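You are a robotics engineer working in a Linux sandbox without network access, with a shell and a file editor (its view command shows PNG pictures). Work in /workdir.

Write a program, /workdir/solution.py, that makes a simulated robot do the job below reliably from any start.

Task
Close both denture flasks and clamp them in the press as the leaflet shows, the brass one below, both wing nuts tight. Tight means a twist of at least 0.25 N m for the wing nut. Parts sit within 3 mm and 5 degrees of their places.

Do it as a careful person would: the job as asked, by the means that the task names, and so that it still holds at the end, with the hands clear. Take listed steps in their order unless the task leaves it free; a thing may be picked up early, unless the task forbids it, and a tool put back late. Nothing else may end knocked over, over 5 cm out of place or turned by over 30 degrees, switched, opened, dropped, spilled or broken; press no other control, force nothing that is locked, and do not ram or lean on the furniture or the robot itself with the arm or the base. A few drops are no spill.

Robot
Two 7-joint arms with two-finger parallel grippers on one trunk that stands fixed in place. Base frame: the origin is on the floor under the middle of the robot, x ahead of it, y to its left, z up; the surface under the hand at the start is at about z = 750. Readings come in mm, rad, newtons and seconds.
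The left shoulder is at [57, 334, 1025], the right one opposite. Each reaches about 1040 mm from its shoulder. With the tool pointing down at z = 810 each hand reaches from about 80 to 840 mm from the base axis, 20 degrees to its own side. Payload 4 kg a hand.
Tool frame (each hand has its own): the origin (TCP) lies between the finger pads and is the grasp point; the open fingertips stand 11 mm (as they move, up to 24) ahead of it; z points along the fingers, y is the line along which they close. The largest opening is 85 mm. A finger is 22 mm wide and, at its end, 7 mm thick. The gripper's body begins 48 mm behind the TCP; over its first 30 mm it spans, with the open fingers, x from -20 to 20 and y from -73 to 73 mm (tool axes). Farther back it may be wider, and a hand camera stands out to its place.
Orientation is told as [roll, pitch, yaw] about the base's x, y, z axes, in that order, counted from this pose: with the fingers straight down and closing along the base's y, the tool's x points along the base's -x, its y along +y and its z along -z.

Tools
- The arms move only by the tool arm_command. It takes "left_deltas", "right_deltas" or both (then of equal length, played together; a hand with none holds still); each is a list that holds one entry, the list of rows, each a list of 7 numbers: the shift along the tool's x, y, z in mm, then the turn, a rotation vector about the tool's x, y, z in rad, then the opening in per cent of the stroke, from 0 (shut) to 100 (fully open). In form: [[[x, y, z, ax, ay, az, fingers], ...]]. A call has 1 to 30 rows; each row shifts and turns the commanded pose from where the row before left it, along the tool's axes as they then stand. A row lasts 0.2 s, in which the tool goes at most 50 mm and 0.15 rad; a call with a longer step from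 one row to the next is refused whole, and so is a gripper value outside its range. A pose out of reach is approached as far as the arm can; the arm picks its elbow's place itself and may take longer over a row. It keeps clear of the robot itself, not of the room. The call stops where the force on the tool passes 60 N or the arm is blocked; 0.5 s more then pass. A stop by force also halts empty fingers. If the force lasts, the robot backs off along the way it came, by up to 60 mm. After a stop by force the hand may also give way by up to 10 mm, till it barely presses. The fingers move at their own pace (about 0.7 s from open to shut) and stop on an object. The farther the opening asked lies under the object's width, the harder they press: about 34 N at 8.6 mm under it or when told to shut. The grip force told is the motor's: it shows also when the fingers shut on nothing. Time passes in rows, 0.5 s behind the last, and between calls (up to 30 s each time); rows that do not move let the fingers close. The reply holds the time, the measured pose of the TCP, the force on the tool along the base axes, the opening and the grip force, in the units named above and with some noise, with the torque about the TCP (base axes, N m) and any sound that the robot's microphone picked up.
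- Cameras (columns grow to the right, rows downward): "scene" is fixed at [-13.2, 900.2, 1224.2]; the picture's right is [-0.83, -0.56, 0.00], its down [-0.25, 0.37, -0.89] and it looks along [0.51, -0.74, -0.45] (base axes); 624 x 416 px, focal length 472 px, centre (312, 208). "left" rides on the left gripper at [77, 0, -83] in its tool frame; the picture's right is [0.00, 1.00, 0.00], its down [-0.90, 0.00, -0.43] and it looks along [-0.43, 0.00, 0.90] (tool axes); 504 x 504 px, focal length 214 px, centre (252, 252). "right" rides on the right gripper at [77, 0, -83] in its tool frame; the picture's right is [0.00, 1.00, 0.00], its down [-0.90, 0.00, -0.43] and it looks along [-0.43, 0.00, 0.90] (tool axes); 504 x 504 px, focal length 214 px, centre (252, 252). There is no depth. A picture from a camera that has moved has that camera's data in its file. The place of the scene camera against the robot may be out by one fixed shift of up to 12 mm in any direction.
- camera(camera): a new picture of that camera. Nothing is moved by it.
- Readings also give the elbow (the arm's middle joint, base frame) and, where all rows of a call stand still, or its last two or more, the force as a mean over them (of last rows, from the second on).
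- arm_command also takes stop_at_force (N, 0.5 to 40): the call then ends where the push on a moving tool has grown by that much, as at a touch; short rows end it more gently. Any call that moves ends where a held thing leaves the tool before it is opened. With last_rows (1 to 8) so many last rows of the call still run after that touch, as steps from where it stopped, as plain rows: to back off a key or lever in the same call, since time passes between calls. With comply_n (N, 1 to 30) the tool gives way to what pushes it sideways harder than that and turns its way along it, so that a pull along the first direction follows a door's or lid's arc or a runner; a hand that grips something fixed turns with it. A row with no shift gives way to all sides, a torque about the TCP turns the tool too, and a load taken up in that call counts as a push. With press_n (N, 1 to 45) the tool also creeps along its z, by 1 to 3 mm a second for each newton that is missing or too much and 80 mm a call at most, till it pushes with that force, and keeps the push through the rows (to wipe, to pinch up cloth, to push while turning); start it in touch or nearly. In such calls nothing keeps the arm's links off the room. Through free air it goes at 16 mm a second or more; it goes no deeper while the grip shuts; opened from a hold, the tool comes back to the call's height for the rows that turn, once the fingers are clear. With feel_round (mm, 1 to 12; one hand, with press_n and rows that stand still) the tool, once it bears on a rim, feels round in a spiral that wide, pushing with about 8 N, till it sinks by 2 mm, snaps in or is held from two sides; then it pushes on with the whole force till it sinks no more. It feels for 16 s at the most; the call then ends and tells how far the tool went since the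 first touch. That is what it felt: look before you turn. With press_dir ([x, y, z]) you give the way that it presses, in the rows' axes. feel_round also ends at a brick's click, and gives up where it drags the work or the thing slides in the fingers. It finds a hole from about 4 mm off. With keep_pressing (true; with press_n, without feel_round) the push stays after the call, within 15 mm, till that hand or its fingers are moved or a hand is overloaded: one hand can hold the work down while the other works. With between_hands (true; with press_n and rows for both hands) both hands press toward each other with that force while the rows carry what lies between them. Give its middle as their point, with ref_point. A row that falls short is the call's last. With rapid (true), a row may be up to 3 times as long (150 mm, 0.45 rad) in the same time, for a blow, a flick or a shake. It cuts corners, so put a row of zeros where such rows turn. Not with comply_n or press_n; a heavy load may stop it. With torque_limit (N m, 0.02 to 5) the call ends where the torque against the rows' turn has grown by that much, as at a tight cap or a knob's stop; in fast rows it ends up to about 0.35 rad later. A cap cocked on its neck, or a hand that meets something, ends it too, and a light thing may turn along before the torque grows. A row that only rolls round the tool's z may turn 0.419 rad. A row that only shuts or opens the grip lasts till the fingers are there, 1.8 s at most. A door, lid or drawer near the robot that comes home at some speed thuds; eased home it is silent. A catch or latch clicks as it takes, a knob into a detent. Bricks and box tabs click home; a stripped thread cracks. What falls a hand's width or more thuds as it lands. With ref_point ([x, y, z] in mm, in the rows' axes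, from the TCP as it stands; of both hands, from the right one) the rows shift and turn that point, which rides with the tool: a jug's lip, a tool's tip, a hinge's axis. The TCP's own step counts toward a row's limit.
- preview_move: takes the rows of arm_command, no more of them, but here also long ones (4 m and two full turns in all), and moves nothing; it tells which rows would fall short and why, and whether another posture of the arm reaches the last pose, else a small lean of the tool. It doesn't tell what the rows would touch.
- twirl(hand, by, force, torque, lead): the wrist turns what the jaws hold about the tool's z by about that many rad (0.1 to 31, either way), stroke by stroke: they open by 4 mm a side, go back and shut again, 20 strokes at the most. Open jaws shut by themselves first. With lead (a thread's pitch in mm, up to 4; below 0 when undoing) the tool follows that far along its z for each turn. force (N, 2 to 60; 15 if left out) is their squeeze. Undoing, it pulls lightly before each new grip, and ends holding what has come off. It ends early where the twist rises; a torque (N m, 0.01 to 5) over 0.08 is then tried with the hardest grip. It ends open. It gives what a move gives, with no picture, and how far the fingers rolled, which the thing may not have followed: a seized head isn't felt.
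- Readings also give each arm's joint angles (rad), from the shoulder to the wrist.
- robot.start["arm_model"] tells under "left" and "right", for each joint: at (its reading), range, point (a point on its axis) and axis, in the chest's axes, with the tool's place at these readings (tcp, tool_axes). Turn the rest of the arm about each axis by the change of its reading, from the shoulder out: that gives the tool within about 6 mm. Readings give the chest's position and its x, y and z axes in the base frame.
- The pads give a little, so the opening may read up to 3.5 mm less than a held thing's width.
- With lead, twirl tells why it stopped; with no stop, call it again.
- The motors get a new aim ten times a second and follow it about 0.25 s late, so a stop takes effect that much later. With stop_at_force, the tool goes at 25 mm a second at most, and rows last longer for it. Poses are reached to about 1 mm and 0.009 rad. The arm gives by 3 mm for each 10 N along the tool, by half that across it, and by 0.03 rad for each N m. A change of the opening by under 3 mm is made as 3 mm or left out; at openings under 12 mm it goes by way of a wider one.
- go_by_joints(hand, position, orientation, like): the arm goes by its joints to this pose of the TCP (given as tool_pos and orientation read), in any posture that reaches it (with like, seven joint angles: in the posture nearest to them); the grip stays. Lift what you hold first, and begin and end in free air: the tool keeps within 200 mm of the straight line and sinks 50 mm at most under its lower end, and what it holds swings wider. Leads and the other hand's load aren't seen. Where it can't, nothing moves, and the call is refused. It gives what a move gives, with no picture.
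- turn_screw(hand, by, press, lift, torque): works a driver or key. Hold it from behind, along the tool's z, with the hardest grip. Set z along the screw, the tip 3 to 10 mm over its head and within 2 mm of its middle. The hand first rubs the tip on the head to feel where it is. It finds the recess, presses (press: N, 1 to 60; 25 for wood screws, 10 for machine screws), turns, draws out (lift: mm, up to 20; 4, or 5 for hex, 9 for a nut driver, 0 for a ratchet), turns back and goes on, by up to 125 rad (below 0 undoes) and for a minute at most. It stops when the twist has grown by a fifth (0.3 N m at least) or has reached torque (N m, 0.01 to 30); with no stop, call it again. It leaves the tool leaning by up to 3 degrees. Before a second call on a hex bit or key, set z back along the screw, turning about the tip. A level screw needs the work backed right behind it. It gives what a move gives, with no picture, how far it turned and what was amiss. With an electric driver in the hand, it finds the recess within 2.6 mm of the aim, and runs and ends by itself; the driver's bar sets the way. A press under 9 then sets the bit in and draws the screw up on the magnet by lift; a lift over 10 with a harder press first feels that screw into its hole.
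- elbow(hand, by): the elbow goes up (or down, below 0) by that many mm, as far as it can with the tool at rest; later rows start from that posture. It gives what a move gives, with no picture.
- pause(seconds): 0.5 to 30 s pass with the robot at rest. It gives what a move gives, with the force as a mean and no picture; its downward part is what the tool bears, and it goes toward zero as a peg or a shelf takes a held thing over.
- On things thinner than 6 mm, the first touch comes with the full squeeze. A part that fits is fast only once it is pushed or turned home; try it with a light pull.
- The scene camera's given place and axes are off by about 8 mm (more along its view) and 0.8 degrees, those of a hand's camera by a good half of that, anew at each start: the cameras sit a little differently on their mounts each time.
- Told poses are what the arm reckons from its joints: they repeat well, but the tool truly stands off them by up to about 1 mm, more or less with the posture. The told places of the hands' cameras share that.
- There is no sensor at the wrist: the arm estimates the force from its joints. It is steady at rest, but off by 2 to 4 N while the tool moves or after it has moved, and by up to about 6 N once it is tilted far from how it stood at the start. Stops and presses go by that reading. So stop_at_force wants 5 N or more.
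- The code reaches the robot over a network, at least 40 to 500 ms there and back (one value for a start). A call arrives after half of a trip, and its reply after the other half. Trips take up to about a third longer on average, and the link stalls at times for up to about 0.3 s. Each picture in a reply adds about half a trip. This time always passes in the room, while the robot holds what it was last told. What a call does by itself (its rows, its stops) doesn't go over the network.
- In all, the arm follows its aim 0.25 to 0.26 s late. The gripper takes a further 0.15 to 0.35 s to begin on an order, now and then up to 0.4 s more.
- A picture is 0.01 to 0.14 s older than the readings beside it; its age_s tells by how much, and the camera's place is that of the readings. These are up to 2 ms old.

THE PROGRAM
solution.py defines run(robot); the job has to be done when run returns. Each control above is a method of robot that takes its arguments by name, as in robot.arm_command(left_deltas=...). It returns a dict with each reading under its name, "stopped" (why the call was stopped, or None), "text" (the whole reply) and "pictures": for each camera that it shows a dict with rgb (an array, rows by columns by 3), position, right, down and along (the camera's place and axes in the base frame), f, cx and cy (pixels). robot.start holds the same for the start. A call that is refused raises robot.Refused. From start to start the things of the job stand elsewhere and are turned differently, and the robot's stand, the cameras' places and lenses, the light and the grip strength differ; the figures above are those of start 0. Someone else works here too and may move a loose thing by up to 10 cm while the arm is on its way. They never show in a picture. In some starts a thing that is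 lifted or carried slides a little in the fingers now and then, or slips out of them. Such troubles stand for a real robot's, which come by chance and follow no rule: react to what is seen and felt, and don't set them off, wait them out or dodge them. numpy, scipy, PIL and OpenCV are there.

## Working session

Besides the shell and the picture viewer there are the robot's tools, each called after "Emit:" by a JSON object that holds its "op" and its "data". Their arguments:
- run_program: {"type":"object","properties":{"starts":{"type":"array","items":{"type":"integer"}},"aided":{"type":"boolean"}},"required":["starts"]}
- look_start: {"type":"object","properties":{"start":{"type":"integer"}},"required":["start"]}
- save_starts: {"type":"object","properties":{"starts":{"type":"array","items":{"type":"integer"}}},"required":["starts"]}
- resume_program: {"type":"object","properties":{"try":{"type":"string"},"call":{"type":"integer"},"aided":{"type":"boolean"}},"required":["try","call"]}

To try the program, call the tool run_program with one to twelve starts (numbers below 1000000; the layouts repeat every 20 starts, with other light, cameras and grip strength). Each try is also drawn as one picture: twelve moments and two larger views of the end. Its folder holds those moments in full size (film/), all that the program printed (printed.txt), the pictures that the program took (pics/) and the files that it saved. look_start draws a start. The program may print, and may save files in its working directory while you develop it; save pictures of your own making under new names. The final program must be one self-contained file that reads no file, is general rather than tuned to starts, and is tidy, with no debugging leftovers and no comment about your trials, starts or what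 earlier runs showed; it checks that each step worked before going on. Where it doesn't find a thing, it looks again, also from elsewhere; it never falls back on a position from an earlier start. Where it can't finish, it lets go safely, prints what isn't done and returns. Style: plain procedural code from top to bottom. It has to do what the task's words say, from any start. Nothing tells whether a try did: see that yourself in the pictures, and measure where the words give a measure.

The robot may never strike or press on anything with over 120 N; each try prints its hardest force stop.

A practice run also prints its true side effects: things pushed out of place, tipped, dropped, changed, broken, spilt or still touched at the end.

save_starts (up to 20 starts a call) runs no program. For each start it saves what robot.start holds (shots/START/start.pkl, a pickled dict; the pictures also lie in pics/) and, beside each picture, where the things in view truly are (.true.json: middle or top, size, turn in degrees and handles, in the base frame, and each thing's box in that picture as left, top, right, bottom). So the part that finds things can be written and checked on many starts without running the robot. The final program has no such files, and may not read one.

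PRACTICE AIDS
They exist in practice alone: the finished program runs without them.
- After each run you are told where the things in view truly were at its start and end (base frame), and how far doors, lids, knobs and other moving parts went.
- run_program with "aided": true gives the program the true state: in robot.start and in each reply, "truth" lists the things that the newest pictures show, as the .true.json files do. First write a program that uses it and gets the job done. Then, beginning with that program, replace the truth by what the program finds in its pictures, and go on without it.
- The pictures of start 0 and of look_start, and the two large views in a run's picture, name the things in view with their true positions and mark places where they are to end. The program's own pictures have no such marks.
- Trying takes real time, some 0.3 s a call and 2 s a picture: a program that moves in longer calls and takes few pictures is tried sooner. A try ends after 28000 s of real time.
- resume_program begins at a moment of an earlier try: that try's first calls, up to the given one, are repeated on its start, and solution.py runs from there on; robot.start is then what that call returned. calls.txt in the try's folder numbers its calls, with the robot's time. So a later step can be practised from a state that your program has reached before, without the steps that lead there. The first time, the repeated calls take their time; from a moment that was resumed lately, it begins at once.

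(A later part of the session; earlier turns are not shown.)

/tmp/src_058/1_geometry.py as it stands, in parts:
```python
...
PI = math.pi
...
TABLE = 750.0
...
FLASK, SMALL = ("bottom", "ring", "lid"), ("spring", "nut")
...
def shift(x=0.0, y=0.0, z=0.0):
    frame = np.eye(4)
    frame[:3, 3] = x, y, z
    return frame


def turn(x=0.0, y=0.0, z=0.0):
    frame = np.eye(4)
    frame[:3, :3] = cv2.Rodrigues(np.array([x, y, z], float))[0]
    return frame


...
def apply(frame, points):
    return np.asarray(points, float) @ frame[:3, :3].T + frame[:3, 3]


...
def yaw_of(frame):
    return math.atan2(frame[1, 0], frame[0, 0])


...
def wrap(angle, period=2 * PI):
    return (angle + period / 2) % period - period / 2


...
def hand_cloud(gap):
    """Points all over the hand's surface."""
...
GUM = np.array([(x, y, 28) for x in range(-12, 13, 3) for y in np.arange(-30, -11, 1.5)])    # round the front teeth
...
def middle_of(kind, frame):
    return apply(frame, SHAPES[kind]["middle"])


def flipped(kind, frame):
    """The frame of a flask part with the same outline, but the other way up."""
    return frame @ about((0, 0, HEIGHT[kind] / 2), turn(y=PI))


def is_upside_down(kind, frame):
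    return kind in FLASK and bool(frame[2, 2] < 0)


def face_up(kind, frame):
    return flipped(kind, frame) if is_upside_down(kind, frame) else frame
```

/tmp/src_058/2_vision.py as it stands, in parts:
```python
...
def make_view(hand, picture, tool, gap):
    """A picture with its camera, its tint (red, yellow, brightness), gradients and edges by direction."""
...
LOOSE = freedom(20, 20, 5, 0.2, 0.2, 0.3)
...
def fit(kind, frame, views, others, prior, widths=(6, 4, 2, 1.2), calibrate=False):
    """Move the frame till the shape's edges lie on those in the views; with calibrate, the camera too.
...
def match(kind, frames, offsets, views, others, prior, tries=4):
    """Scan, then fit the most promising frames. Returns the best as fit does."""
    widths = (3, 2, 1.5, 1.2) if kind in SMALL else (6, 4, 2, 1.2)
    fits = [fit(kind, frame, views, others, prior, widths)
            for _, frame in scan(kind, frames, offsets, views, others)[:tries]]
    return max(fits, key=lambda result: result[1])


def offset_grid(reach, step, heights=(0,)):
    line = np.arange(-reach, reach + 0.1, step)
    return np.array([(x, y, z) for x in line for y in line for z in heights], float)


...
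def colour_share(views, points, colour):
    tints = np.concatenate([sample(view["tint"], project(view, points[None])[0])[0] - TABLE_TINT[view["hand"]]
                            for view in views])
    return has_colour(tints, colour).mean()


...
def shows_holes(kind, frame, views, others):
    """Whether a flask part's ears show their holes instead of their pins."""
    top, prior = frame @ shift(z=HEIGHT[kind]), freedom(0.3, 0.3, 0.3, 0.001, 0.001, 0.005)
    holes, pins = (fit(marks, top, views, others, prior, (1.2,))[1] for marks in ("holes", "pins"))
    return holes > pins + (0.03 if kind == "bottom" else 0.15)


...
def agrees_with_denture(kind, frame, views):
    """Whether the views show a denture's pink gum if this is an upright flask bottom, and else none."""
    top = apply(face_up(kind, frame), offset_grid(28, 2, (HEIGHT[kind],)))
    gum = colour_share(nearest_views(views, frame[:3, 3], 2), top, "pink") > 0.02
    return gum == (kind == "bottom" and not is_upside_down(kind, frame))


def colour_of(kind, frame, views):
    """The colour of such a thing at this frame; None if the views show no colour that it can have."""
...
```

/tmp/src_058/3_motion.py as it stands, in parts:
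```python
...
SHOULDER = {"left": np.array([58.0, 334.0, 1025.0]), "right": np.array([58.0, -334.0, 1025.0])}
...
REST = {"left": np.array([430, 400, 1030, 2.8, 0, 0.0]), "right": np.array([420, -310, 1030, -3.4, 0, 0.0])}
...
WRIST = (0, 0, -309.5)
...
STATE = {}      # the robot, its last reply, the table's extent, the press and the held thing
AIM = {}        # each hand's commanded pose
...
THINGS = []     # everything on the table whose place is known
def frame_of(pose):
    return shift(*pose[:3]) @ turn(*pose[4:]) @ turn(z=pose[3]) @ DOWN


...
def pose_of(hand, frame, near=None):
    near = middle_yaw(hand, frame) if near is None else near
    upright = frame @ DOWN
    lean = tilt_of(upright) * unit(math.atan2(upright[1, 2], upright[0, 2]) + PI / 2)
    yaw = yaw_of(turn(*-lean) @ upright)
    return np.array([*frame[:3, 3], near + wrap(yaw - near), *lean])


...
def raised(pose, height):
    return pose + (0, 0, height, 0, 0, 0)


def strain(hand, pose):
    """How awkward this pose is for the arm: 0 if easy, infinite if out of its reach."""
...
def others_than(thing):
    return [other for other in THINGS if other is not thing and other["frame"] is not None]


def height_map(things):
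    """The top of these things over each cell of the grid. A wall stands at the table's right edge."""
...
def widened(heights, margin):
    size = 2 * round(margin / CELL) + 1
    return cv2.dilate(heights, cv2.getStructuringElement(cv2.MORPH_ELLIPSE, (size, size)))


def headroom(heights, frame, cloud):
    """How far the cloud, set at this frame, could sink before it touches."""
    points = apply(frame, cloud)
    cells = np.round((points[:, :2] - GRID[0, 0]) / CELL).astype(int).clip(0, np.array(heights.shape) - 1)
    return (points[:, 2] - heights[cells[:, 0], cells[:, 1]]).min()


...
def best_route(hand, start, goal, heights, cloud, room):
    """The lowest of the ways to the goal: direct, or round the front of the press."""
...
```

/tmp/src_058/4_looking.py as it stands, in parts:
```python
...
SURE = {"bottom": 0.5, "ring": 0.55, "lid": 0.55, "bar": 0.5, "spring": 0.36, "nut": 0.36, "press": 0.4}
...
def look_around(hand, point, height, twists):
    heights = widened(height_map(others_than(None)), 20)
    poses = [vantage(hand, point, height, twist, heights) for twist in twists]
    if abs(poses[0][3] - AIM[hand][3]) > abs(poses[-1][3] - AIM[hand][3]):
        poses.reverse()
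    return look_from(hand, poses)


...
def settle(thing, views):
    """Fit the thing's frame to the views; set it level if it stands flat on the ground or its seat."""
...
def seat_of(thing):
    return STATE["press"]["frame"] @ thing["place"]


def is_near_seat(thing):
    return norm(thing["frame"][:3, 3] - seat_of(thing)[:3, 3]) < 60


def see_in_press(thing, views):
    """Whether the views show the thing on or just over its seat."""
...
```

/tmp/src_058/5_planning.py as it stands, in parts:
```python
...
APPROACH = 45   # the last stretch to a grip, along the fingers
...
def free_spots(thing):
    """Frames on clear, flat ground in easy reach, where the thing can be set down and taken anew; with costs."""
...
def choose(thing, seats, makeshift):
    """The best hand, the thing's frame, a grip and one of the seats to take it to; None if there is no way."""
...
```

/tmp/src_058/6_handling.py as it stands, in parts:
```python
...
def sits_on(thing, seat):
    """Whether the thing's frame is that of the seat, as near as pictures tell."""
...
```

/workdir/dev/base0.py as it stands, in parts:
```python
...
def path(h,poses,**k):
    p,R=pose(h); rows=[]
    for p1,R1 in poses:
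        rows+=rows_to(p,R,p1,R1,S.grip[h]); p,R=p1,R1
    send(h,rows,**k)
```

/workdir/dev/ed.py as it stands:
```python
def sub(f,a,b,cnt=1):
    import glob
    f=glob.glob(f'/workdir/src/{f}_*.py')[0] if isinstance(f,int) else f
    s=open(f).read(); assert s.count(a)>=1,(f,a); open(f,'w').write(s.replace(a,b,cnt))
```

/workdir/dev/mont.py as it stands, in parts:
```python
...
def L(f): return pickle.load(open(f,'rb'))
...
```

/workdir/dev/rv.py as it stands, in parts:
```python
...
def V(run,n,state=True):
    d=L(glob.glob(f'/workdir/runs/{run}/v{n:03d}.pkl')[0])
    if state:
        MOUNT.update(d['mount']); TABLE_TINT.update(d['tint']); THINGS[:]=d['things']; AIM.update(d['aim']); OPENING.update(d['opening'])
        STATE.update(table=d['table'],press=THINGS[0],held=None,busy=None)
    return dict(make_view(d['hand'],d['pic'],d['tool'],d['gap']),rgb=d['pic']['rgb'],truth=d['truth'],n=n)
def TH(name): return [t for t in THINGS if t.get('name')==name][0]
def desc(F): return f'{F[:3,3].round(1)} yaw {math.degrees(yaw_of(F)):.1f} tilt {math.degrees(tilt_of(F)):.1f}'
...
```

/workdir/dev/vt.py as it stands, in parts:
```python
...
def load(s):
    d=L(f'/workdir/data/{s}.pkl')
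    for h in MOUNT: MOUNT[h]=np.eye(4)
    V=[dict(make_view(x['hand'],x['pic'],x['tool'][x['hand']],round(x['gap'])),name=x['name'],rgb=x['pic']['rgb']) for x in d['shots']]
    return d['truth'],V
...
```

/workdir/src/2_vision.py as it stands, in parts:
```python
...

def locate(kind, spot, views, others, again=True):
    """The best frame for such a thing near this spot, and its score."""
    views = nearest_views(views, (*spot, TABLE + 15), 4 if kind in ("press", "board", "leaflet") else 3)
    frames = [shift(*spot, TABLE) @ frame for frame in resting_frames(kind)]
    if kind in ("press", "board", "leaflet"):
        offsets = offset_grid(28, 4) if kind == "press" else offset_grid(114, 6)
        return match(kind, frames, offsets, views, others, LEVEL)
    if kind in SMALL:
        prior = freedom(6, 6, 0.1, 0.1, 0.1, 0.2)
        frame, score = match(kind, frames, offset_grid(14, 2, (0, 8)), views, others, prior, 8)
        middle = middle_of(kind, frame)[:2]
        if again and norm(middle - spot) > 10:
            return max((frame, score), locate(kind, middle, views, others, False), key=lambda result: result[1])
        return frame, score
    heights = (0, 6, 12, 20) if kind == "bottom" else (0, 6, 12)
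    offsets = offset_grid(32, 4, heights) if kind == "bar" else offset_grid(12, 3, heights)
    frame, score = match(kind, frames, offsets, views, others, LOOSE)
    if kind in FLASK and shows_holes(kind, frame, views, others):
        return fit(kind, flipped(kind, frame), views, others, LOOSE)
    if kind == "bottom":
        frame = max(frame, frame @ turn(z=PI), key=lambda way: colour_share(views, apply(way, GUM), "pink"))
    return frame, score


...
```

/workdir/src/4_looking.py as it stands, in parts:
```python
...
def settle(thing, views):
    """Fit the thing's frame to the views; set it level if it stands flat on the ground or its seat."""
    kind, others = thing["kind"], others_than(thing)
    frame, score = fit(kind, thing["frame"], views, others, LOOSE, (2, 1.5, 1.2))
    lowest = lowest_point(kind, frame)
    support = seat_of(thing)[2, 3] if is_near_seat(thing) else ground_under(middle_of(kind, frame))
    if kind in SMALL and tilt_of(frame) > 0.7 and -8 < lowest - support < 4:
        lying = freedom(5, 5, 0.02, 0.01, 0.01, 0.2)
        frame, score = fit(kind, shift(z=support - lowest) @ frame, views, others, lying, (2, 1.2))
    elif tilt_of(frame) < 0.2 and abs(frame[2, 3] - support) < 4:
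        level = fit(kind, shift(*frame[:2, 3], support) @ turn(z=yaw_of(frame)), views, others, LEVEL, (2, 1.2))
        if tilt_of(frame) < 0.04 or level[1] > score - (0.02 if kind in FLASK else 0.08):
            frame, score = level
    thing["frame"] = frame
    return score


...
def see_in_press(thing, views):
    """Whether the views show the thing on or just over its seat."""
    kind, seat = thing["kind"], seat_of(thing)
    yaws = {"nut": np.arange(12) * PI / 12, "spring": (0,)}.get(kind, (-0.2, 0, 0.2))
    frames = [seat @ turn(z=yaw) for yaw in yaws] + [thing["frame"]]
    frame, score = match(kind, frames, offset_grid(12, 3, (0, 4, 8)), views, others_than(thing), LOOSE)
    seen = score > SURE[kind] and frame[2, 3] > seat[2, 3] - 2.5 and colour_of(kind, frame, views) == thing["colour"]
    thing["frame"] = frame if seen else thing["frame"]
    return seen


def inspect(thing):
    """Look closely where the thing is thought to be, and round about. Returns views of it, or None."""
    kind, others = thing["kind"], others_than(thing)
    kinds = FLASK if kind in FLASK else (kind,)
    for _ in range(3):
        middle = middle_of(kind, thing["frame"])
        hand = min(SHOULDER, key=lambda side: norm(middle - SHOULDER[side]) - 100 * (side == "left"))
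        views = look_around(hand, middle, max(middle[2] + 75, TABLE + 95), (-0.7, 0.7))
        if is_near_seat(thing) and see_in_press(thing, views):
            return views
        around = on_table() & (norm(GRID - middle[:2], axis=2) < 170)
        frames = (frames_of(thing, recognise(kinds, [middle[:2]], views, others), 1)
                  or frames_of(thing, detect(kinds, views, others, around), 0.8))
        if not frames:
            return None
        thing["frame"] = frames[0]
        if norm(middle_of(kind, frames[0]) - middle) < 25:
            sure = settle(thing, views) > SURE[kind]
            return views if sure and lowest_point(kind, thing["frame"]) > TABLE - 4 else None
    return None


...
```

View /workdir/view/a.png

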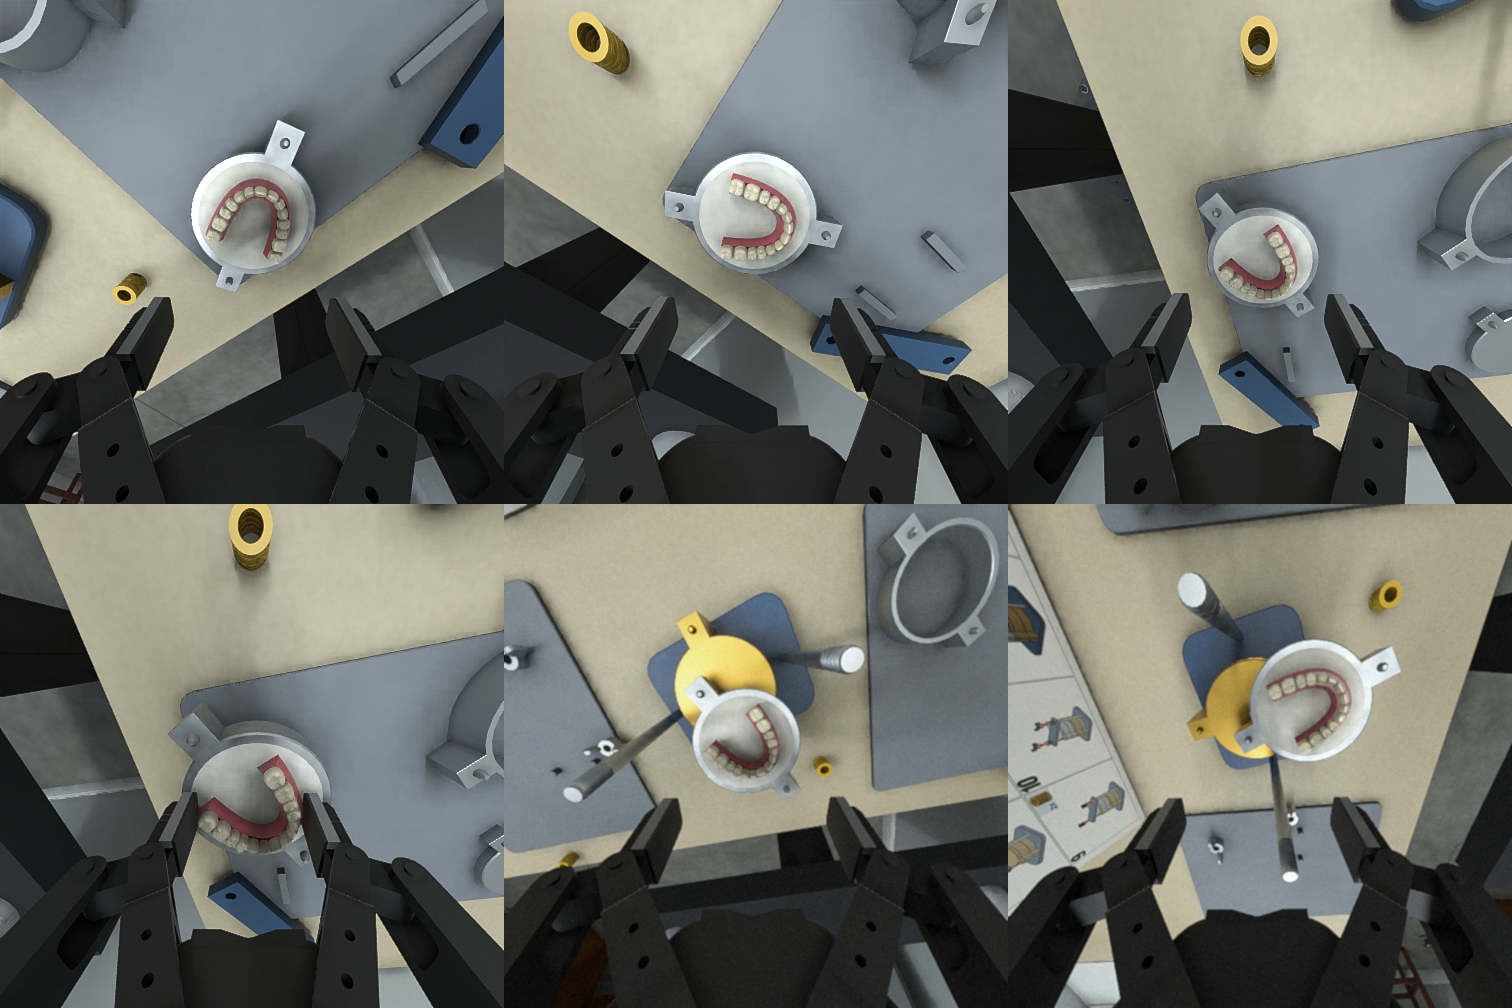

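```bash
cd /workdir; cat runs/058_start139/pics/134_right.json; echo; for f in runs/058_start139/pics/1[2-6]*.json; do python3 -c "
import json,sys; d=json.load(open('$f')); print('$f'[-15:], d['position'])"; done | head -16; grep -E "TROUBLE|choose|inspect|stop" runs/059_start139/log.txt | sed -n '/first nut/,$p' | cut -c1-210 | head -50
```

```text
{"position": [454.4, -85.1, 911.3], "right": [0.9882, -0.1531, -0.0013], "down": [-0.1378, -0.8927, 0.429], "along": [-0.0668, -0.4237, -0.9033], "f": 213.8, "cx": 252.0, "cy": 252.0, "age_s": 0.127}
s/120_left.json [611.9, 67.1, 974.7]
/124_right.json [479.1, -187.6, 929.6]
/127_right.json [477.9, -135.3, 929.3]
/130_right.json [454.4, -85.2, 931.5]
/134_right.json [454.4, -85.1, 911.3]
s/144_left.json [611.7, 33.1, 1015.4]
s/146_left.json [589.7, 20.4, 1010.9]
s/149_left.json [583.3, -2.9, 965.0]
s/151_left.json [587.2, 50.6, 929.6]
s/154_left.json [613.4, 33.0, 1015.8]
s/156_left.json [589.6, 20.7, 1011.9]
s/159_left.json [491.4, 49.6, 1074.0]
s/161_left.json [513.3, 12.3, 1073.9]
s/163_left.json [556.7, 13.5, 1074.4]
s/165_left.json [575.8, 53.2, 1073.7]
s/168_left.json [470.7, 443.9, 1094.7]
[496] inspect == first nut v79 ok s0.52 m0.55 err[1.4 0.1 0. ] y-0 t0/0 
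[496] choose left cost0.6 w21 pick[668.4 286.1 786.7   1.8   0.    0. ] put[576.7 126.5 961.7   1.8  -0.   -0. ] 
[507]    stop {} stopped in row 6 (left hand): the held thing left the tool; the commanded pose is now the measured one
[507] TROUBLE it has slipped out of the fingers v80 ['attempt', 'move_part', 'pick_up', 'move', 'command', 'lose']
[517] inspect == first nut v82 ok s0.54 m0.54 err[1.  1.1 0. ] y-0 t0/0 
[517] choose left cost1.0 w21 pick[663.  285.1 790.2   1.9  -0.    0. ] put[576.7 126.5 965.2   1.8  -0.   -0. ] 
[550]    stop {'press_n': 8, 'feel_round': 3, 'press_dir': [-0.0019999986666669337, 0.001999994666670934, 0.9999960000053335]} stopped in row 2 (left hand): it sank and bears again, or is held from two sides; t
[676] inspect == second nut v89 ok s0.49 m0.48 err[0.8 0.6 0. ] y-0 t0/0 
[676] choose left cost0.6 w21 pick[552.8 234.6 786.7   4.6   0.    0. ] put[606.9  -2.2 961.7   3.9  -0.   -0. ] 
[699]    stop {} stopped in row 14 (left hand): the held thing left the tool; the commanded pose is now the measured one
[699] TROUBLE it has slipped out of the fingers v91 ['hover_over', 'travel', 'go_clear', 'move', 'command', 'lose']
[719] inspect == second nut v95 ok s0.54 m0.54 err[1.  0.6 7.7] y1 t2/0 cpu5
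[719] choose none 
[719] choose left cost4.4 w21 pick[593.9 191.8 789.    3.4  -0.1   0.5] put[432.9 127.7 780.9   1.8   0.5   0.1] 
[722] TROUBLE there is no clear way v95 ['install', 'attempt', 'move_part', 'pick_up', 'travel', 'go_clear']
[773] inspect == second nut v104 ok s0.53 m0.54 err[1.1 0.6 0. ] y1 t0/0 
[773] choose none 
[773] choose left cost4.9 w21 pick[594.5 192.3 784.4   3.4  -0.1   0.5] put[432.9 127.7 784.4   1.8   0.5   0.1] 
[776] TROUBLE there is no clear way v104 ['install', 'attempt', 'move_part', 'pick_up', 'travel', 'go_clear']
[783] inspect == second nut v106 ok s0.54 m0.55 err[1.1 1.  0. ] y1 t0/0 
[783] choose none 
[783] choose left cost4.4 w21 pick[594.5 192.8 780.9   3.4  -0.1   0.5] put[432.9 127.7 780.9   1.8   0.5   0.1] 
[787] TROUBLE there is no clear way v106 ['install', 'attempt', 'move_part', 'pick_up', 'travel', 'go_clear']
[837] inspect == second nut v115 ok s0.54 m0.52 err[1.3 0.1 4. ] y0 t3/0 
[837] choose none 
[837] choose left cost4.9 w21 pick[593.9 191.2 788.9   3.4  -0.1   0.5] put[432.9 127.7 784.4   1.8   0.5   0.1] 
[850] TROUBLE the grip missed v116 ['<module>', 'run', 'install', 'attempt', 'move_part', 'pick_up']
[857] TROUBLE left hand out of reach, approached as far as the arm can v116 ['look_around', 'look_from', 'travel', 'go_clear', 'move', 'command']
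[871] inspect == second nut v118 ok s0.53 m0.54 err[1.1 0.1 0. ] y0 t0/0 
[871] choose none 
[871] choose left cost4.4 w21 pick[592.5 191.  780.9   0.2  -0.1   0.5] put[417.7 137.1 780.9   3.4   0.1  -0.5] 
[904]    stop {'stop_at_force': 9} stopped in row 10 (left hand): the force on the tool changed by as much as was asked; the commanded pose now l
[925] inspect == second nut v123 ok s0.49 m0.50 err[0.4 0.3 0. ] y1 t0/0 
[925] choose right cost0.6 w21 pick[429.4 140.3 778.7  -3.    0.    0. ] put[607.2  -2.7 961.7  -2.9  -0.   -0. ] 
[960]    stop {'press_n': 8, 'feel_round': 3, 'press_dir': [-0.0029999955000020247, -0.0029999820000323994, 0.999991000027]} stopped in row 2 (right hand): it sank and bears again, or is held from two sides; th
[1113]    stop {'torque_limit': 0.6} stopped in row 25 (right hand): the torque grew by the amount asked; the commanded pose is now the measured on
[1145]    stop {'torque_limit': 0.6} stopped in row 24 (left hand): the torque grew by the amount asked; the commanded pose is now the measured one
[1167]    stop {'torque_limit': 0.6} stopped in row 9 (right hand): the torque grew by the amount asked; the commanded pose is now the measured one
[1189]    stop {'torque_limit': 0.6} stopped in row 9 (left hand): the torque grew by the amount asked; the commanded pose is now the measured one
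```

```bash
cd /workdir; python3 - <<'EOF'
import cv2,numpy as np,json,glob
fs=[f'/workdir/runs/058_start139/pics/{n}_left.png' for n in (149,151,154)]
ims=[cv2.imread(f) for f in fs]
cv2.imwrite('/workdir/view/a.png',np.hstack(ims[:3]))
fs=sorted(glob.glob('/workdir/runs/058_start144/pics/*.json'))
print([(f.split('/')[-1][:-5], [round(v) for v in json.load(open(f))['position']]) for f in fs if 140<int(f.split('/')[-1][:3])<215])
EOF
```

```text
[('143_left', [331, -16, 929]), ('145_left', [279, -26, 929]), ('149_left', [237, -17, 931]), ('153_left', [236, -22, 911]), ('161_left', [484, 90, 998]), ('163_left', [459, 60, 998]), ('167_left', [401, 46, 1005]), ('171_left', [402, 46, 986]), ('173_left', [400, 59, 985]), ('176_left', [400, 58, 957]), ('179_left', [399, 58, 998]), ('185_right', [563, -141, 930]), ('187_right', [563, -87, 930]), ('190_right', [612, -161, 920]), ('195_right', [612, -160, 901]), ('197_right', [522, 171, 999]), ('200_right', [523, 172, 971]), ('203_right', [523, 172, 1014]), ('207_right', [557, -274, 929]), ('209_right', [540, -325, 930]), ('212_right', [539, -296, 911])]
```

View /workdir/view/a.png

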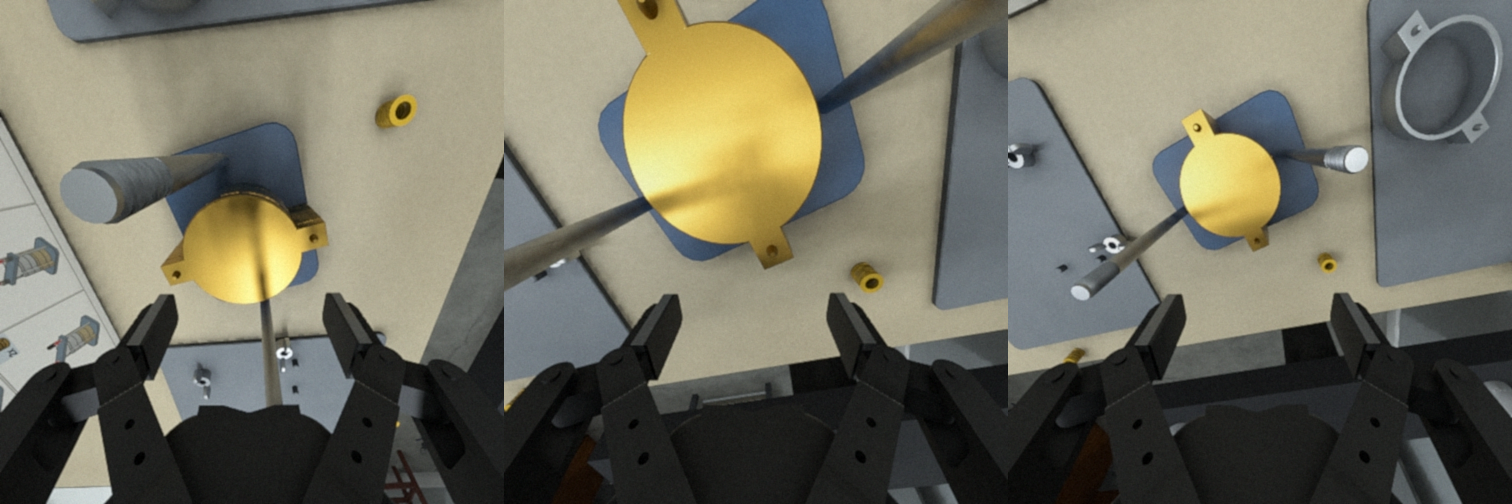

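```bash
cd /workdir; python3 - <<'EOF'
import cv2,numpy as np,json,glob
fs=[glob.glob(f'/workdir/runs/058_start144/pics/{n}_*.png')[0] for n in (161,163,167,171,173,176,179,197)]
ims=[cv2.imread(f)[60:420,70:430] for f in fs]
cv2.imwrite('/workdir/view/a.png',np.vstack([np.hstack(ims[:4]),np.hstack(ims[4:])]))
EOF
```

```text
(no output)
```

View /workdir/view/a.png

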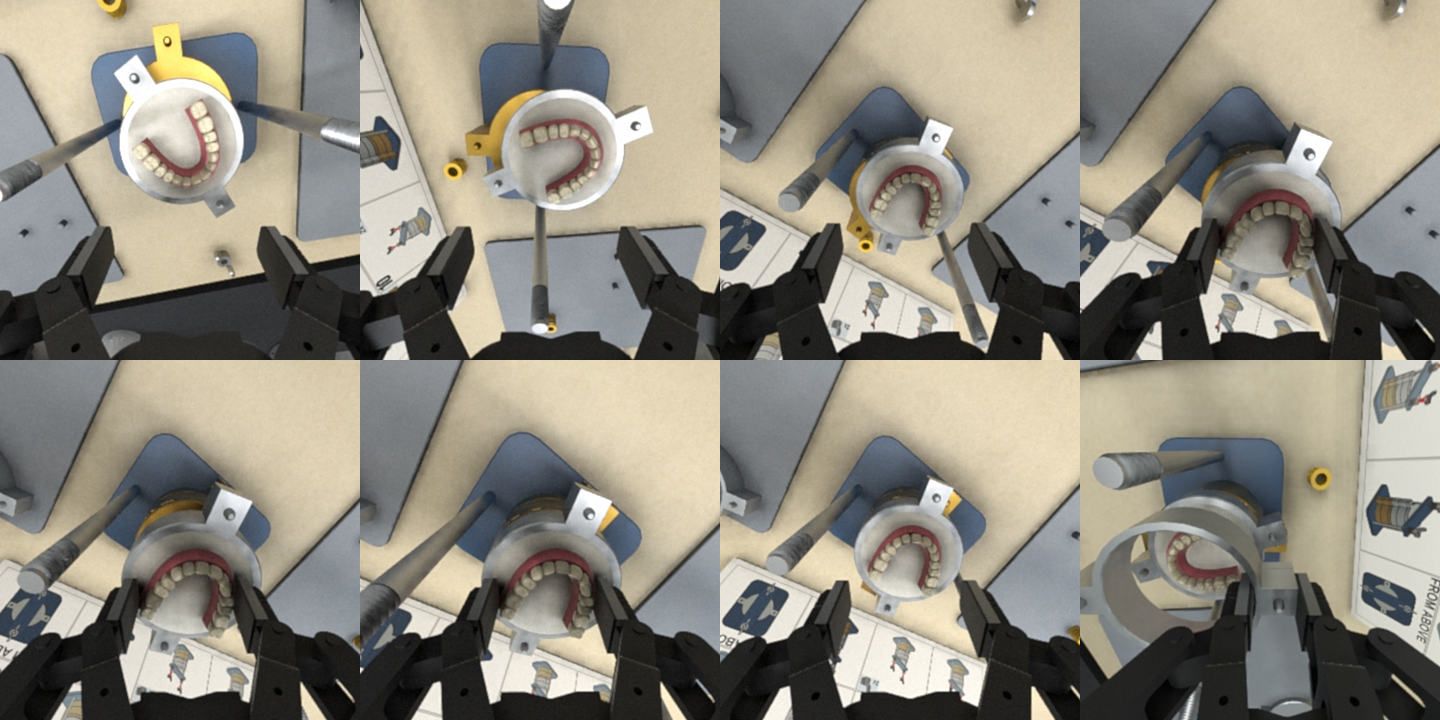

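```bash
cd /workdir; cat >> dev/rv.py <<'EOF'
import json
def VP(run,n,ref,gap=85):
    "view from a plain run's picture; ref = a harness view of the same start and hand"
    f=glob.glob(f'/workdir/runs/{run}/pics/{n:03d}_*.png')[0]; hand=f.split('_')[-1][:-4]
    pic=json.load(open(f[:-3]+'json')); pic['rgb']=cv2.imread(f)[...,::-1].copy()
    given=np.eye(4); given[:3]=np.array([pic[k] for k in ("right","down","along","position")],float).T
    assert ref['hand']==hand
    return dict(make_view(hand,pic,given@inv(ref['given'])@ref['tool'],gap),rgb=pic['rgb'])
EOF
grep -n "inspect ==" runs/059_start144/log.txt | sed -n 4,6p | cut -c1-100;  grep -n "inspect ==" runs/059_start139/log.txt | sed -n 3,5p | cut -c1-100
cat > /tmp/a.py <<'EOF'
exec(open('/workdir/dev/rv.py').read())
def state(run,name):
    for n in range(14,80):
        d=L(f'/workdir/runs/{run}/v{n:03d}.pkl')
        ts=[t for t in d['things'] if 'name' in t]
        if [t for t in ts if not t['done']][0]['name']==name: break
    left=next(V(run,k,False) for k in range(1,20) if L(f'/workdir/runs/{run}/v{k:03d}.pkl')['hand']=='left')
    V(run,n); return left
if __name__=='__main__':
  ref=state('059_start144','alloy bottom'); t=TH('alloy bottom'); seat=seat_of(t)
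  for ns,gap in (((161,163),85),((176,),60),((179,),68)):
    vs=[VP('058_start144',n,ref,gap) for n in ns]
    print(ns)
    for a in np.arange(-0.2,0.61,0.1):
        F,s=match('bottom',[seat@turn(z=a)],offset_grid(21,3,(0,4,8)),vs,others_than(t),LOOSE)
        print('  ',round(a,1),desc(inv(seat)@F),round(s,3))
EOF
python3 /tmp/a.py
```

```text
37:[241] inspect == alloy bottom v36 ok s0.69 m0.73 err[-0.6 -0.8 -1. ] y-0 t6/6 
44:[268] inspect == alloy bottom v40 ok s0.69 m0.74 err[-0.3 -0.7 -0. ] y0 t0/0 
57:[320] inspect == alloy ring v47 ok s0.71 m0.57 err[ 0.3 -0.6 -0. ] y0 t0/0 
26:[194] inspect == brass lid v29 ok s0.79 m0.79 err[ 0.6  0.2 -0. ] y0 t0/0 
40:[253] inspect == alloy bottom v37 ok s0.77 m0.80 err[ 0.8 -0.5 -0. ] y-0 t0/0 
52:[304] inspect == alloy ring v44 ok s0.76 m0.67 err[0.8 0.2 0. ] y-0 t0/0 
(161, 163)
   -0.2 [  1.  -14.4   3.7] yaw -8.0 tilt 2.6 0.519
   -0.1 [  0.9 -14.7   3.5] yaw -1.0 tilt 3.4 0.525
   0.0 [  1.  -14.5   3.7] yaw 0.3 tilt 2.8 0.524
   0.1 [  0.9 -14.6   3.6] yaw 7.6 tilt 2.9 0.539
   0.2 [  0.9 -14.5   3.7] yaw 8.0 tilt 2.9 0.53
   0.3 [  0.5 -14.9   3.4] yaw 26.1 tilt 4.5 0.741
   0.4 [  0.5 -14.9   3.4] yaw 26.1 tilt 4.5 0.74
   0.5 [  0.5 -14.9   3.4] yaw 26.1 tilt 4.6 0.741
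   0.6 [  0.5 -14.9   3.4] yaw 26.1 tilt 4.6 0.74
(176,)
   -0.2 [1.3 0.  0.2] yaw -7.9 tilt 0.3 0.448
   -0.1 [ 1.3 -0.1  0.3] yaw -7.7 tilt 0.2 0.427
   0.0 [ 0.5 -0.6 -0.6] yaw -2.1 tilt 2.4 0.431
   0.1 [-0.2 -0.1 -1.2] yaw 0.7 tilt 2.4 0.4
   0.2 [ 1.2 -0.4  0.7] yaw 17.0 tilt 0.5 0.602
   0.3 [ 1.2 -0.4  0.6] yaw 17.0 tilt 0.5 0.597
   0.4 [ 0.9 -0.1  0.1] yaw 16.9 tilt 0.1 0.562
   0.5 [ 0.8 -0.1  0.1] yaw 16.9 tilt 0.0 0.566
   0.6 [-0.7 -0.6 -2.2] yaw 32.5 tilt 10.5 0.319
(179,)
   -0.2 [ 0.6 -0.4  0.1] yaw -11.1 tilt 0.4 0.463
   -0.1 [ 0.7 -0.4  0.2] yaw -10.9 tilt 0.5 0.476
   0.0 [ 0.7 -0.3  0.1] yaw -1.9 tilt 0.2 0.484
   0.1 [ 0.4  0.2 -0.3] yaw 16.9 tilt 0.8 0.608
   0.2 [ 0.4  0.2 -0.3] yaw 16.9 tilt 0.8 0.607
   0.3 [ 0.4  0.2 -0.3] yaw 16.9 tilt 0.8 0.605
   0.4 [ 0.4  0.2 -0.4] yaw 16.9 tilt 0.9 0.602
   0.5 [ 0.4  0.2 -0.3] yaw 16.9 tilt 0.8 0.603
   0.6 [ 0.2 -0.3 -0. ] yaw 33.0 tilt 10.5 0.361
```

```bash
cd /workdir; cat > /tmp/t.py <<'EOF'
exec(open('/workdir/dev/ed.py').read())
sub(2,'''def locate(kind, spot, views, others, again=True):''','''def oriented(kind, frame, views, others):
    """A flask part has the same outline upside down and back to front: the frame that the views bear out."""
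    if kind in FLASK and shows_holes(kind, frame, views, others):
        return flipped(kind, frame)
    if kind == "bottom":
        return max(frame, frame @ turn(z=PI), key=lambda way: colour_share(views, apply(way, GUM), "pink"))
    return frame


def locate(kind, spot, views, others, again=True):''')
sub(2,'''    if kind in FLASK and shows_holes(kind, frame, views, others):
        return fit(kind, flipped(kind, frame), views, others, LOOSE)
    if kind == "bottom":
        frame = max(frame, frame @ turn(z=PI), key=lambda way: colour_share(views, apply(way, GUM), "pink"))
    return frame, score
''','''    frame = oriented(kind, frame, views, others)
    return fit(kind, frame, views, others, LOOSE) if is_upside_down(kind, frame) else (frame, score)
''')
sub(4,'''    frame, score = fit(kind, thing["frame"], views, others, LOOSE, (2, 1.5, 1.2))
    lowest =''','''    frame, score = fit(kind, thing["frame"], views, others, LOOSE, (2, 1.5, 1.2))
    if kind in FLASK:           # being round, it fits fairly well at a wrong turn too
        frames = [frame @ turn(z=yaw) for yaw in np.arange(1, 30) * PI / 30 - PI / 2]
        turned = match(kind, frames, np.zeros((1, 3)), views, others, LOOSE)
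        frame, score = turned if turned[1] > score + 0.04 else (frame, score)
    lowest =''')
sub(4,'''    """Whether the views show the thing on or just over its seat."""
    kind, seat = thing["kind"], seat_of(thing)
    yaws = {"nut": np.arange(12) * PI / 12, "spring": (0,)}.get(kind, (-0.2, 0, 0.2))
    frames = [seat @ turn(z=yaw) for yaw in yaws] + [thing["frame"]]
    frame, score = match(kind, frames, offset_grid(12, 3, (0, 4, 8)), views, others_than(thing), LOOSE)
    seen = score > SURE[kind] and frame[2, 3] > seat[2, 3] - 2.5 and colour_of(kind, frame, views) == thing["colour"]
    thing["frame"] = frame if seen else thing["frame"]
    return seen
''','''    """Whether the views show the thing at its seat or, if it is a large one, anywhere on top of the stack."""
    kind, seat, others = thing["kind"], seat_of(thing), others_than(thing)
    frames = [seat @ turn(z=yaw) for yaw in np.arange(1 if kind == "spring" else 18) * PI / 18]
    offsets = offset_grid(12 if kind in SMALL else 63, 3, (0, 4, 8))
    frame, score = match(kind, frames + [thing["frame"]] * is_near_seat(thing), offsets, views, others, LOOSE)
    seen = score > SURE[kind] and frame[2, 3] > seat[2, 3] - 2.5 and colour_of(kind, frame, views) == thing["colour"]
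    if seen:
        thing["frame"] = oriented(kind, face_up(kind, frame), views, others)
    return seen
''')
sub(4,'''    kind, others = thing["kind"], others_than(thing)
    kinds = FLASK if kind in FLASK else (kind,)
''','''    kind, others, seat = thing["kind"], others_than(thing), seat_of(thing)[:3, 3]
    kinds = FLASK if kind in FLASK else (kind,)
''')
sub(4,'''        views = look_around(hand, middle, max(middle[2] + 75, TABLE + 95), (-0.7, 0.7))
        if is_near_seat(thing) and see_in_press(thing, views):
''','''        may_be_on_stack = kind not in SMALL and thing["troubles"] > 0 and norm((middle - seat)[:2]) < 150
        height = max(middle[2], seat[2] + 5 if may_be_on_stack else 0, TABLE + 20) + 75
        views = look_around(hand, middle, height, (-0.7, 0.7))
        if (may_be_on_stack or is_near_seat(thing)) and see_in_press(thing, views):
''')
EOF
python3 /tmp/t.py; cat > /tmp/b.py <<'EOF'
exec(open('/tmp/a.py').read().split("if __name__")[0])
for s,cases in ((144,(((161,163),85),)),(139,(((144,146),85),((149,151),85),((154,156),85)))):
  ref=state(f'059_start{s}','alloy bottom'); t=TH('alloy bottom'); seat=seat_of(t)
  for ns,gap in cases:
    vs=[VP(f'058_start{s}',n,ref,gap) for n in ns]; t['frame']=shift(*seat[:2,3],750); t0=time.time()
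    print(s,ns,see_in_press(t,vs),desc(inv(seat)@t['frame']),round(time.time()-t0,1))
ref=state(f'059_start144','alloy bottom'); t=TH('alloy bottom'); seat=seat_of(t); t['frame']=seat.copy(); t0=time.time()
print(settle(t,[VP('058_start144',179,ref,68)]),desc(inv(seat)@t['frame']),sits_on(t,seat),time.time()-t0)
EOF
python3 /tmp/b.py; ls runs/057_start132 | head -3; ls -d runs/0[45]* | wc -l; grep -c "see_in_press" runs/05[0-7]*/log.txt | grep -v ":0" | wc -l
```

```text
calls.txt
film
film.png
92
17Traceback (most recent call last):
  File "/tmp/b.py", line 6, in <module>
    print(s,ns,see_in_press(t,vs),desc(inv(seat)@t['frame']),round(time.time()-t0,1))
               ~~~~~~~~~~~~^^^^^^
  File "/workdir/src/4_looking.py", line 157, in see_in_press
    frame, score = match(kind, frames + [thing["frame"]] * is_near_seat(thing), offsets, views, others, LOOSE)
                                        ~~~~~~~~~~~~~~~~~^~~~~~~~~~~~~~~~~~~~~
TypeError: can't multiply sequence by non-int of type 'numpy.bool'
```

```bash
cd /workdir; sed -i 's/frames + \[thing\["frame"\]\] \* is_near_seat(thing)/frames + [thing["frame"]]/' src/4_looking.py; python3 /tmp/b.py
cat > /tmp/r.py <<'EOF'
# regression: checks after release, and looks at empty seats
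exec(open('/workdir/dev/rv.py').read())
import re,os
part=int(sys.argv[1]); runs=sorted(glob.glob('/workdir/runs/0[45]*/log.txt'))[::-1][part::2]
bad=n=0; margins=[]
for f in runs:
    run=f.split('/')[-2]; lines=open(f).read().splitlines()
    for a,b in zip(lines,lines[1:]):
        m=re.search(r'settle v(\d+) s',a)
        if m and 'sits_on True' in b and os.path.exists(f'/workdir/runs/{run}/v{int(m[1]):03d}.pkl'):
            v=V(run,int(m[1])); t=[t for t in THINGS if 'name' in t and not t['done']][0]
            if t['kind'] not in FLASK: continue
            F0,s0=fit(t['kind'],t['frame'],[v],others_than(t),LOOSE,(2,1.5,1.2))
            fr=[F0@turn(z=y) for y in np.arange(1,30)*PI/30-PI/2 if abs(y)>.15]
            F1,s1=match(t['kind'],fr,np.zeros((1,3)),[v],others_than(t),LOOSE)
            if abs(wrap(yaw_of(F1)-yaw_of(F0),PI))>.07: margins.append((round(s0-s1,2),t['name']))
            s=settle(t,[v]); seat=seat_of(t); n+=1
            if not sits_on(t,seat): bad+=1; print(run,m[1],t['name'],round(s,2),round(s0,2),desc(inv(seat)@t['frame']))
print(n,bad,sorted(margins)[:12])
EOF
(timeout 560 python3 /tmp/r.py 0 > /tmp/r0.txt 2>&1 &  timeout 560 python3 /tmp/r.py 1 > /tmp/r1.txt 2>&1; wait); cat /tmp/r0.txt /tmp/r1.txt | cut -c1-600
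```

```text
144 (161, 163) True [  0.5 -14.9   3.4] yaw 26.1 tilt 4.5 3.4
139 (144, 146) True [ -1.2 -42.5   5.7] yaw 14.6 tilt 7.5 3.1
139 (149, 151) False [ -0.  -0. -78.] yaw 77.0 tilt 0.0 3.0
139 (154, 156) False [ -0.  -0. -78.] yaw 77.0 tilt 0.0 3.2
0.6044513882427182 [ 0.6 -0.1  0. ] yaw 17.0 tilt 0.0 False 0.42461657524108887
167 0 [(np.float64(-0.02), 'alloy ring'), (np.float64(-0.02), 'alloy ring'), (np.float64(0.01), 'alloy ring'), (np.float64(0.02), 'alloy ring'), (np.float64(0.03), 'alloy ring'), (np.float64(0.04), 'alloy ring'), (np.float64(0.04), 'alloy ring'), (np.float64(0.04), 'alloy ring'), (np.float64(0.05), 'alloy ring'), (np.float64(0.05), 'alloy ring'), (np.float64(0.06), 'alloy ring'), (np.float64(0.06), 'alloy ring')]
162 0 [(np.float64(-0.02), 'alloy ring'), (np.float64(-0.0), 'alloy ring'), (np.float64(0.01), 'alloy ring'), (np.float64(0.03), 'alloy ring'), (np.float64(0.03), 'alloy ring'), (np.float64(0.05), 'alloy ring'), (np.float64(0.05), 'alloy ring'), (np.float64(0.05), 'alloy ring'), (np.float64(0.05), 'alloy ring'), (np.float64(0.05), 'alloy ring'), (np.float64(0.05), 'alloy ring'), (np.float64(0.06), 'alloy ring')]
```

```bash
cd /workdir; cat > /tmp/r.py <<'EOF'
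exec(open('/workdir/dev/rv.py').read())
import re,os
part=int(sys.argv[1]); runs=sorted(glob.glob('/workdir/runs/0[45]*/log.txt'))[::-1][part::2]
n=miss=wrong=fp=0; t0=time.time()
for f in runs:
    if time.time()-t0>520: break
    run=f.split('/')[-2]; lines=open(f).read().splitlines()
    for a,b in zip(lines,lines[1:]):
        m=re.search(r'settle v(\d+) s',a)
        if m and 'sits_on True' in b and os.path.exists(f'/workdir/runs/{run}/v{int(m[1]):03d}.pkl'):
            v=V(run,int(m[1])); t,u=[t for t in THINGS if 'name' in t and not t['done']][:2]
            if t['kind'] in SMALL: continue
            seat=seat_of(t); t['frame']=shift(*seat[:2,3],750); n+=1
            if not see_in_press(t,[v]): miss+=1; print('miss',run,m[1],t['name'])
            elif not sits_on(t,seat): wrong+=1; print('wrong',run,m[1],t['name'],desc(inv(seat)@t['frame']))
            t['frame']=seat
            if u['kind'] not in SMALL:
                u['frame']=seat_of(u)
                if see_in_press(u,[v]): fp+=1; print('FP',run,m[1],u['name'],desc(inv(seat_of(u))@u['frame']))
print(n,miss,wrong,fp)
EOF
(timeout 575 python3 /tmp/r.py 0 > /tmp/r0.txt 2>&1 &  timeout 575 python3 /tmp/r.py 1 > /tmp/r1.txt 2>&1; wait); tail -qn1 /tmp/r0.txt /tmp/r1.txt; cat /tmp/r0.txt /tmp/r1.txt | awk '{print $1,$4,$5}' | sort | uniq -c; grep -h -v miss /tmp/r0.txt /tmp/r1.txt | head -30
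```

```text
169 0 2 3
167 0 4 3
      1 167 3 
      1 169 3 
      2 FP alloy lid
      4 FP brass lid
      1 wrong bar [
      1 wrong bar [-1.3
      1 wrong bar [-1.4
      1 wrong bar [-3.9
      1 wrong bar [-4.4
      1 wrong bar [-5.6
wrong 059_start144 66 bar [-1.4 -0.6  0. ] yaw 0.0 tilt 3.9
FP 051_start102 29 brass lid [8.5 1.7 1.5] yaw 170.1 tilt 13.3
FP 051_start100 27 brass lid [ 5.6  1.3 -1. ] yaw 175.2 tilt 7.5
wrong 050_start79 89 bar [ 3.5 -0.6  1.1] yaw -0.2 tilt 6.6
FP 049_start62 48 alloy lid [6.  0.4 1.1] yaw -7.2 tilt 12.1
169 0 2 3
FP 057_start136 27 brass lid [8.1 1.6 0.8] yaw 174.6 tilt 10.3
FP 051_start114 29 brass lid [ 6.1  2.  -1.1] yaw 175.6 tilt 9.1
wrong 051_start105 67 bar [-4.4  1.4  1.4] yaw -179.8 tilt 7.1
FP 050_start82 48 alloy lid [ 5.5  0.2 -1.6] yaw -5.3 tilt 8.3
wrong 050_start78 62 bar [-3.9  0.7  1.8] yaw -0.0 tilt 5.9
wrong 049_start65 80 bar [-5.6  0.9  1.5] yaw -179.8 tilt 7.0
wrong 049_start63 62 bar [-1.3 -0.8  1.3] yaw -180.0 tilt 5.9
167 0 4 3
```

```bash
cd /workdir; cat > /tmp/t.py <<'EOF'
exec(open('/workdir/dev/ed.py').read())
sub(4,'''    seen = score > SURE[kind] and frame[2, 3] > seat[2, 3] - 2.5 and colour_of(kind, frame, views) == thing["colour"]
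    if seen:
        thing["frame"] = oriented(kind, face_up(kind, frame), views, others)
    return seen
''','''    frame = face_up(kind, frame)
    if score < SURE[kind] or frame[2, 3] < seat[2, 3] - 2.5 or colour_of(kind, frame, views) != thing["colour"]:
        return False
    if kind == "lid" and not agrees_with_denture(kind, frame, views):       # that is the open ring
        return False
    thing["frame"] = oriented(kind, frame, views, others)
    return True
''')
EOF
python3 /tmp/t.py
cat > /tmp/r.py <<'EOF'
exec(open('/workdir/dev/rv.py').read())
import re,os
for run,k in (('051_start102',29),('051_start100',27),('049_start62',48),('057_start136',27),('051_start114',29),('050_start82',48)):
    v=V(run,k); t,u=[t for t in THINGS if 'name' in t and not t['done']][:2]; t['frame']=seat_of(t); u['frame']=seat_of(u)
    print(see_in_press(u,[v]),end=' ')
print()
for f in sorted(glob.glob('/workdir/runs/0[45]*/log.txt')):
    run=f.split('/')[-2]; lines=open(f).read().splitlines()
    for i,a in enumerate(lines):
        if 'see_in_press' in a:
            b=next(l for l in lines[i:] if 'inspect ==' in l); m=re.search(r'== (.*) v(\d+) ',b); k=int(m[2])
            if not os.path.exists(f'/workdir/runs/{run}/v{k:03d}.pkl') or k<2: continue
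            vs=[V(run,k-1),V(run,k)]; t=TH(m[1])
            if t['frame'] is None: continue
            r=see_in_press(t,vs); tr=[q for q in vs[1]['truth'] if q['name'].split()[-1]==t['kind'] and (t['kind'] not in FLASK or q['name'][:5]==t['name'][:5])]
            c=middle_of(t['kind'],t['frame']); q=min(tr,key=lambda q:norm(c-q['centre'])) if tr else None
            rel=q and apply(inv(seat_of(t)),q['centre']).round()
            if r!=('True' in a) or (r and norm(c-q['centre'])>4): print(run,k,m[1],'old',a.split()[2],'new',r,'true rel',rel,q and q['tilt'],desc(inv(seat_of(t))@t['frame']) if r else '')
            else: print('.' if r else ',',end='')
EOF
python3 /tmp/r.py; python3 /tmp/b.py
```

```text
False False False False False False 
,,,,,,,,,,,,..,,.,.,,,,,,,,.,,,,..,,,,,052_start110 76 bar old False new True true rel [ -3. -25.   6.] 0 [ -2.7 -26.2  -0.6] yaw -0.6 tilt 0.7
,052_start110 91 bar old False new True true rel [ -4. -25.   6.] 0 [ -3.2 -25.9  -0.1] yaw -0.5 tilt 0.1
..052_start111 22 brass bottom old False new True true rel [  4. -75.  21.] 17 [  2.9 -70.2   1.3] yaw -5.3 tilt 16.3
.052_start111 81 alloy bottom old True new True true rel [ -8. -14.  24.] 5 [ -6.9 -15.7   3.7] yaw 4.4 tilt 4.8
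.,,,,,052_start115 22 brass bottom old False new True true rel [  1. -87.  19.] 14 [  1.2 -81.4  -0.5] yaw -0.0 tilt 14.1
,,,,,,,..,,,,,052_start117 20 brass bottom old True new True true rel [  9. -24.  25.] 6 [  6.1 -26.    4.8] yaw 5.3 tilt 6.5
...,,,,,,,,,,,.144 (161, 163) True [  0.5 -14.9   3.4] yaw 26.1 tilt 4.5 3.0
139 (144, 146) True [ -1.2 -42.5   5.7] yaw 14.6 tilt 7.5 3.0
139 (149, 151) False [ -0.  -0. -78.] yaw 77.0 tilt 0.0 2.7
139 (154, 156) False [ -0.  -0. -78.] yaw 77.0 tilt 0.0 3.0
0.6044513882427182 [ 0.6 -0.1  0. ] yaw 17.0 tilt 0.0 False 0.3836350440979004
```

```bash
cd /workdir; cat > /tmp/c2.py <<'EOF'
exec(open('/workdir/dev/rv.py').read())
v=V('059_start139',104); t=TH('second nut'); t['frame']=shift(594.5,187,750)@turn(z=3.4) if 0 else t['frame']
vs=[V('059_start139',103),v]; t=TH('second nut'); print(settle(t,vs),desc(t['frame']),desc(STATE['press']['frame']))
t['tried']=[]
hand,F,g,seat=choose(t,free_spots(t),True); goal=pose_of(hand,F@g['frame']@shift(z=-APPROACH)); print(hand,goal,AIM[hand],strain(hand,goal))
H=np.maximum(height_map(others_than(None)),TABLE+45); cloud=hand_cloud(g['opening'])
for m,room in ((20,25),(12,10),(6,5),(2,0)):
    print(m,room,room-headroom(widened(H,m),frame_of(goal),cloud), best_route(hand,AIM[hand],goal,widened(H,m),cloud,room) is not None, best_route(hand,REST[hand],goal,widened(H,m),cloud,room) is not None)
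for h in (0,20,40,60,100): print(h,norm(apply(frame_of(raised(goal,h)),WRIST)-SHOULDER[hand]))
EOF
python3 /tmp/c2.py
```

```text
0.528360690534576 [582.1 189.6 750. ] yaw -167.4 tilt 0.0 [591.9  61.7 750. ] yaw -76.9 tilt 0.0
left [617.44 197.45 819.26   3.36  -0.12   0.54] [506.95 189.92 844.97   3.13   0.     0.  ] inf
20 25 26.069892214613105 False False
12 10 11.069892214613105 False False
6 5 6.069892214613105 False False
2 0 1.0698922146131054 False False
0 726.768026950807
20 728.6401331518126
40 731.0548011476387
60 734.0066763473858
100 741.4952179249578
```

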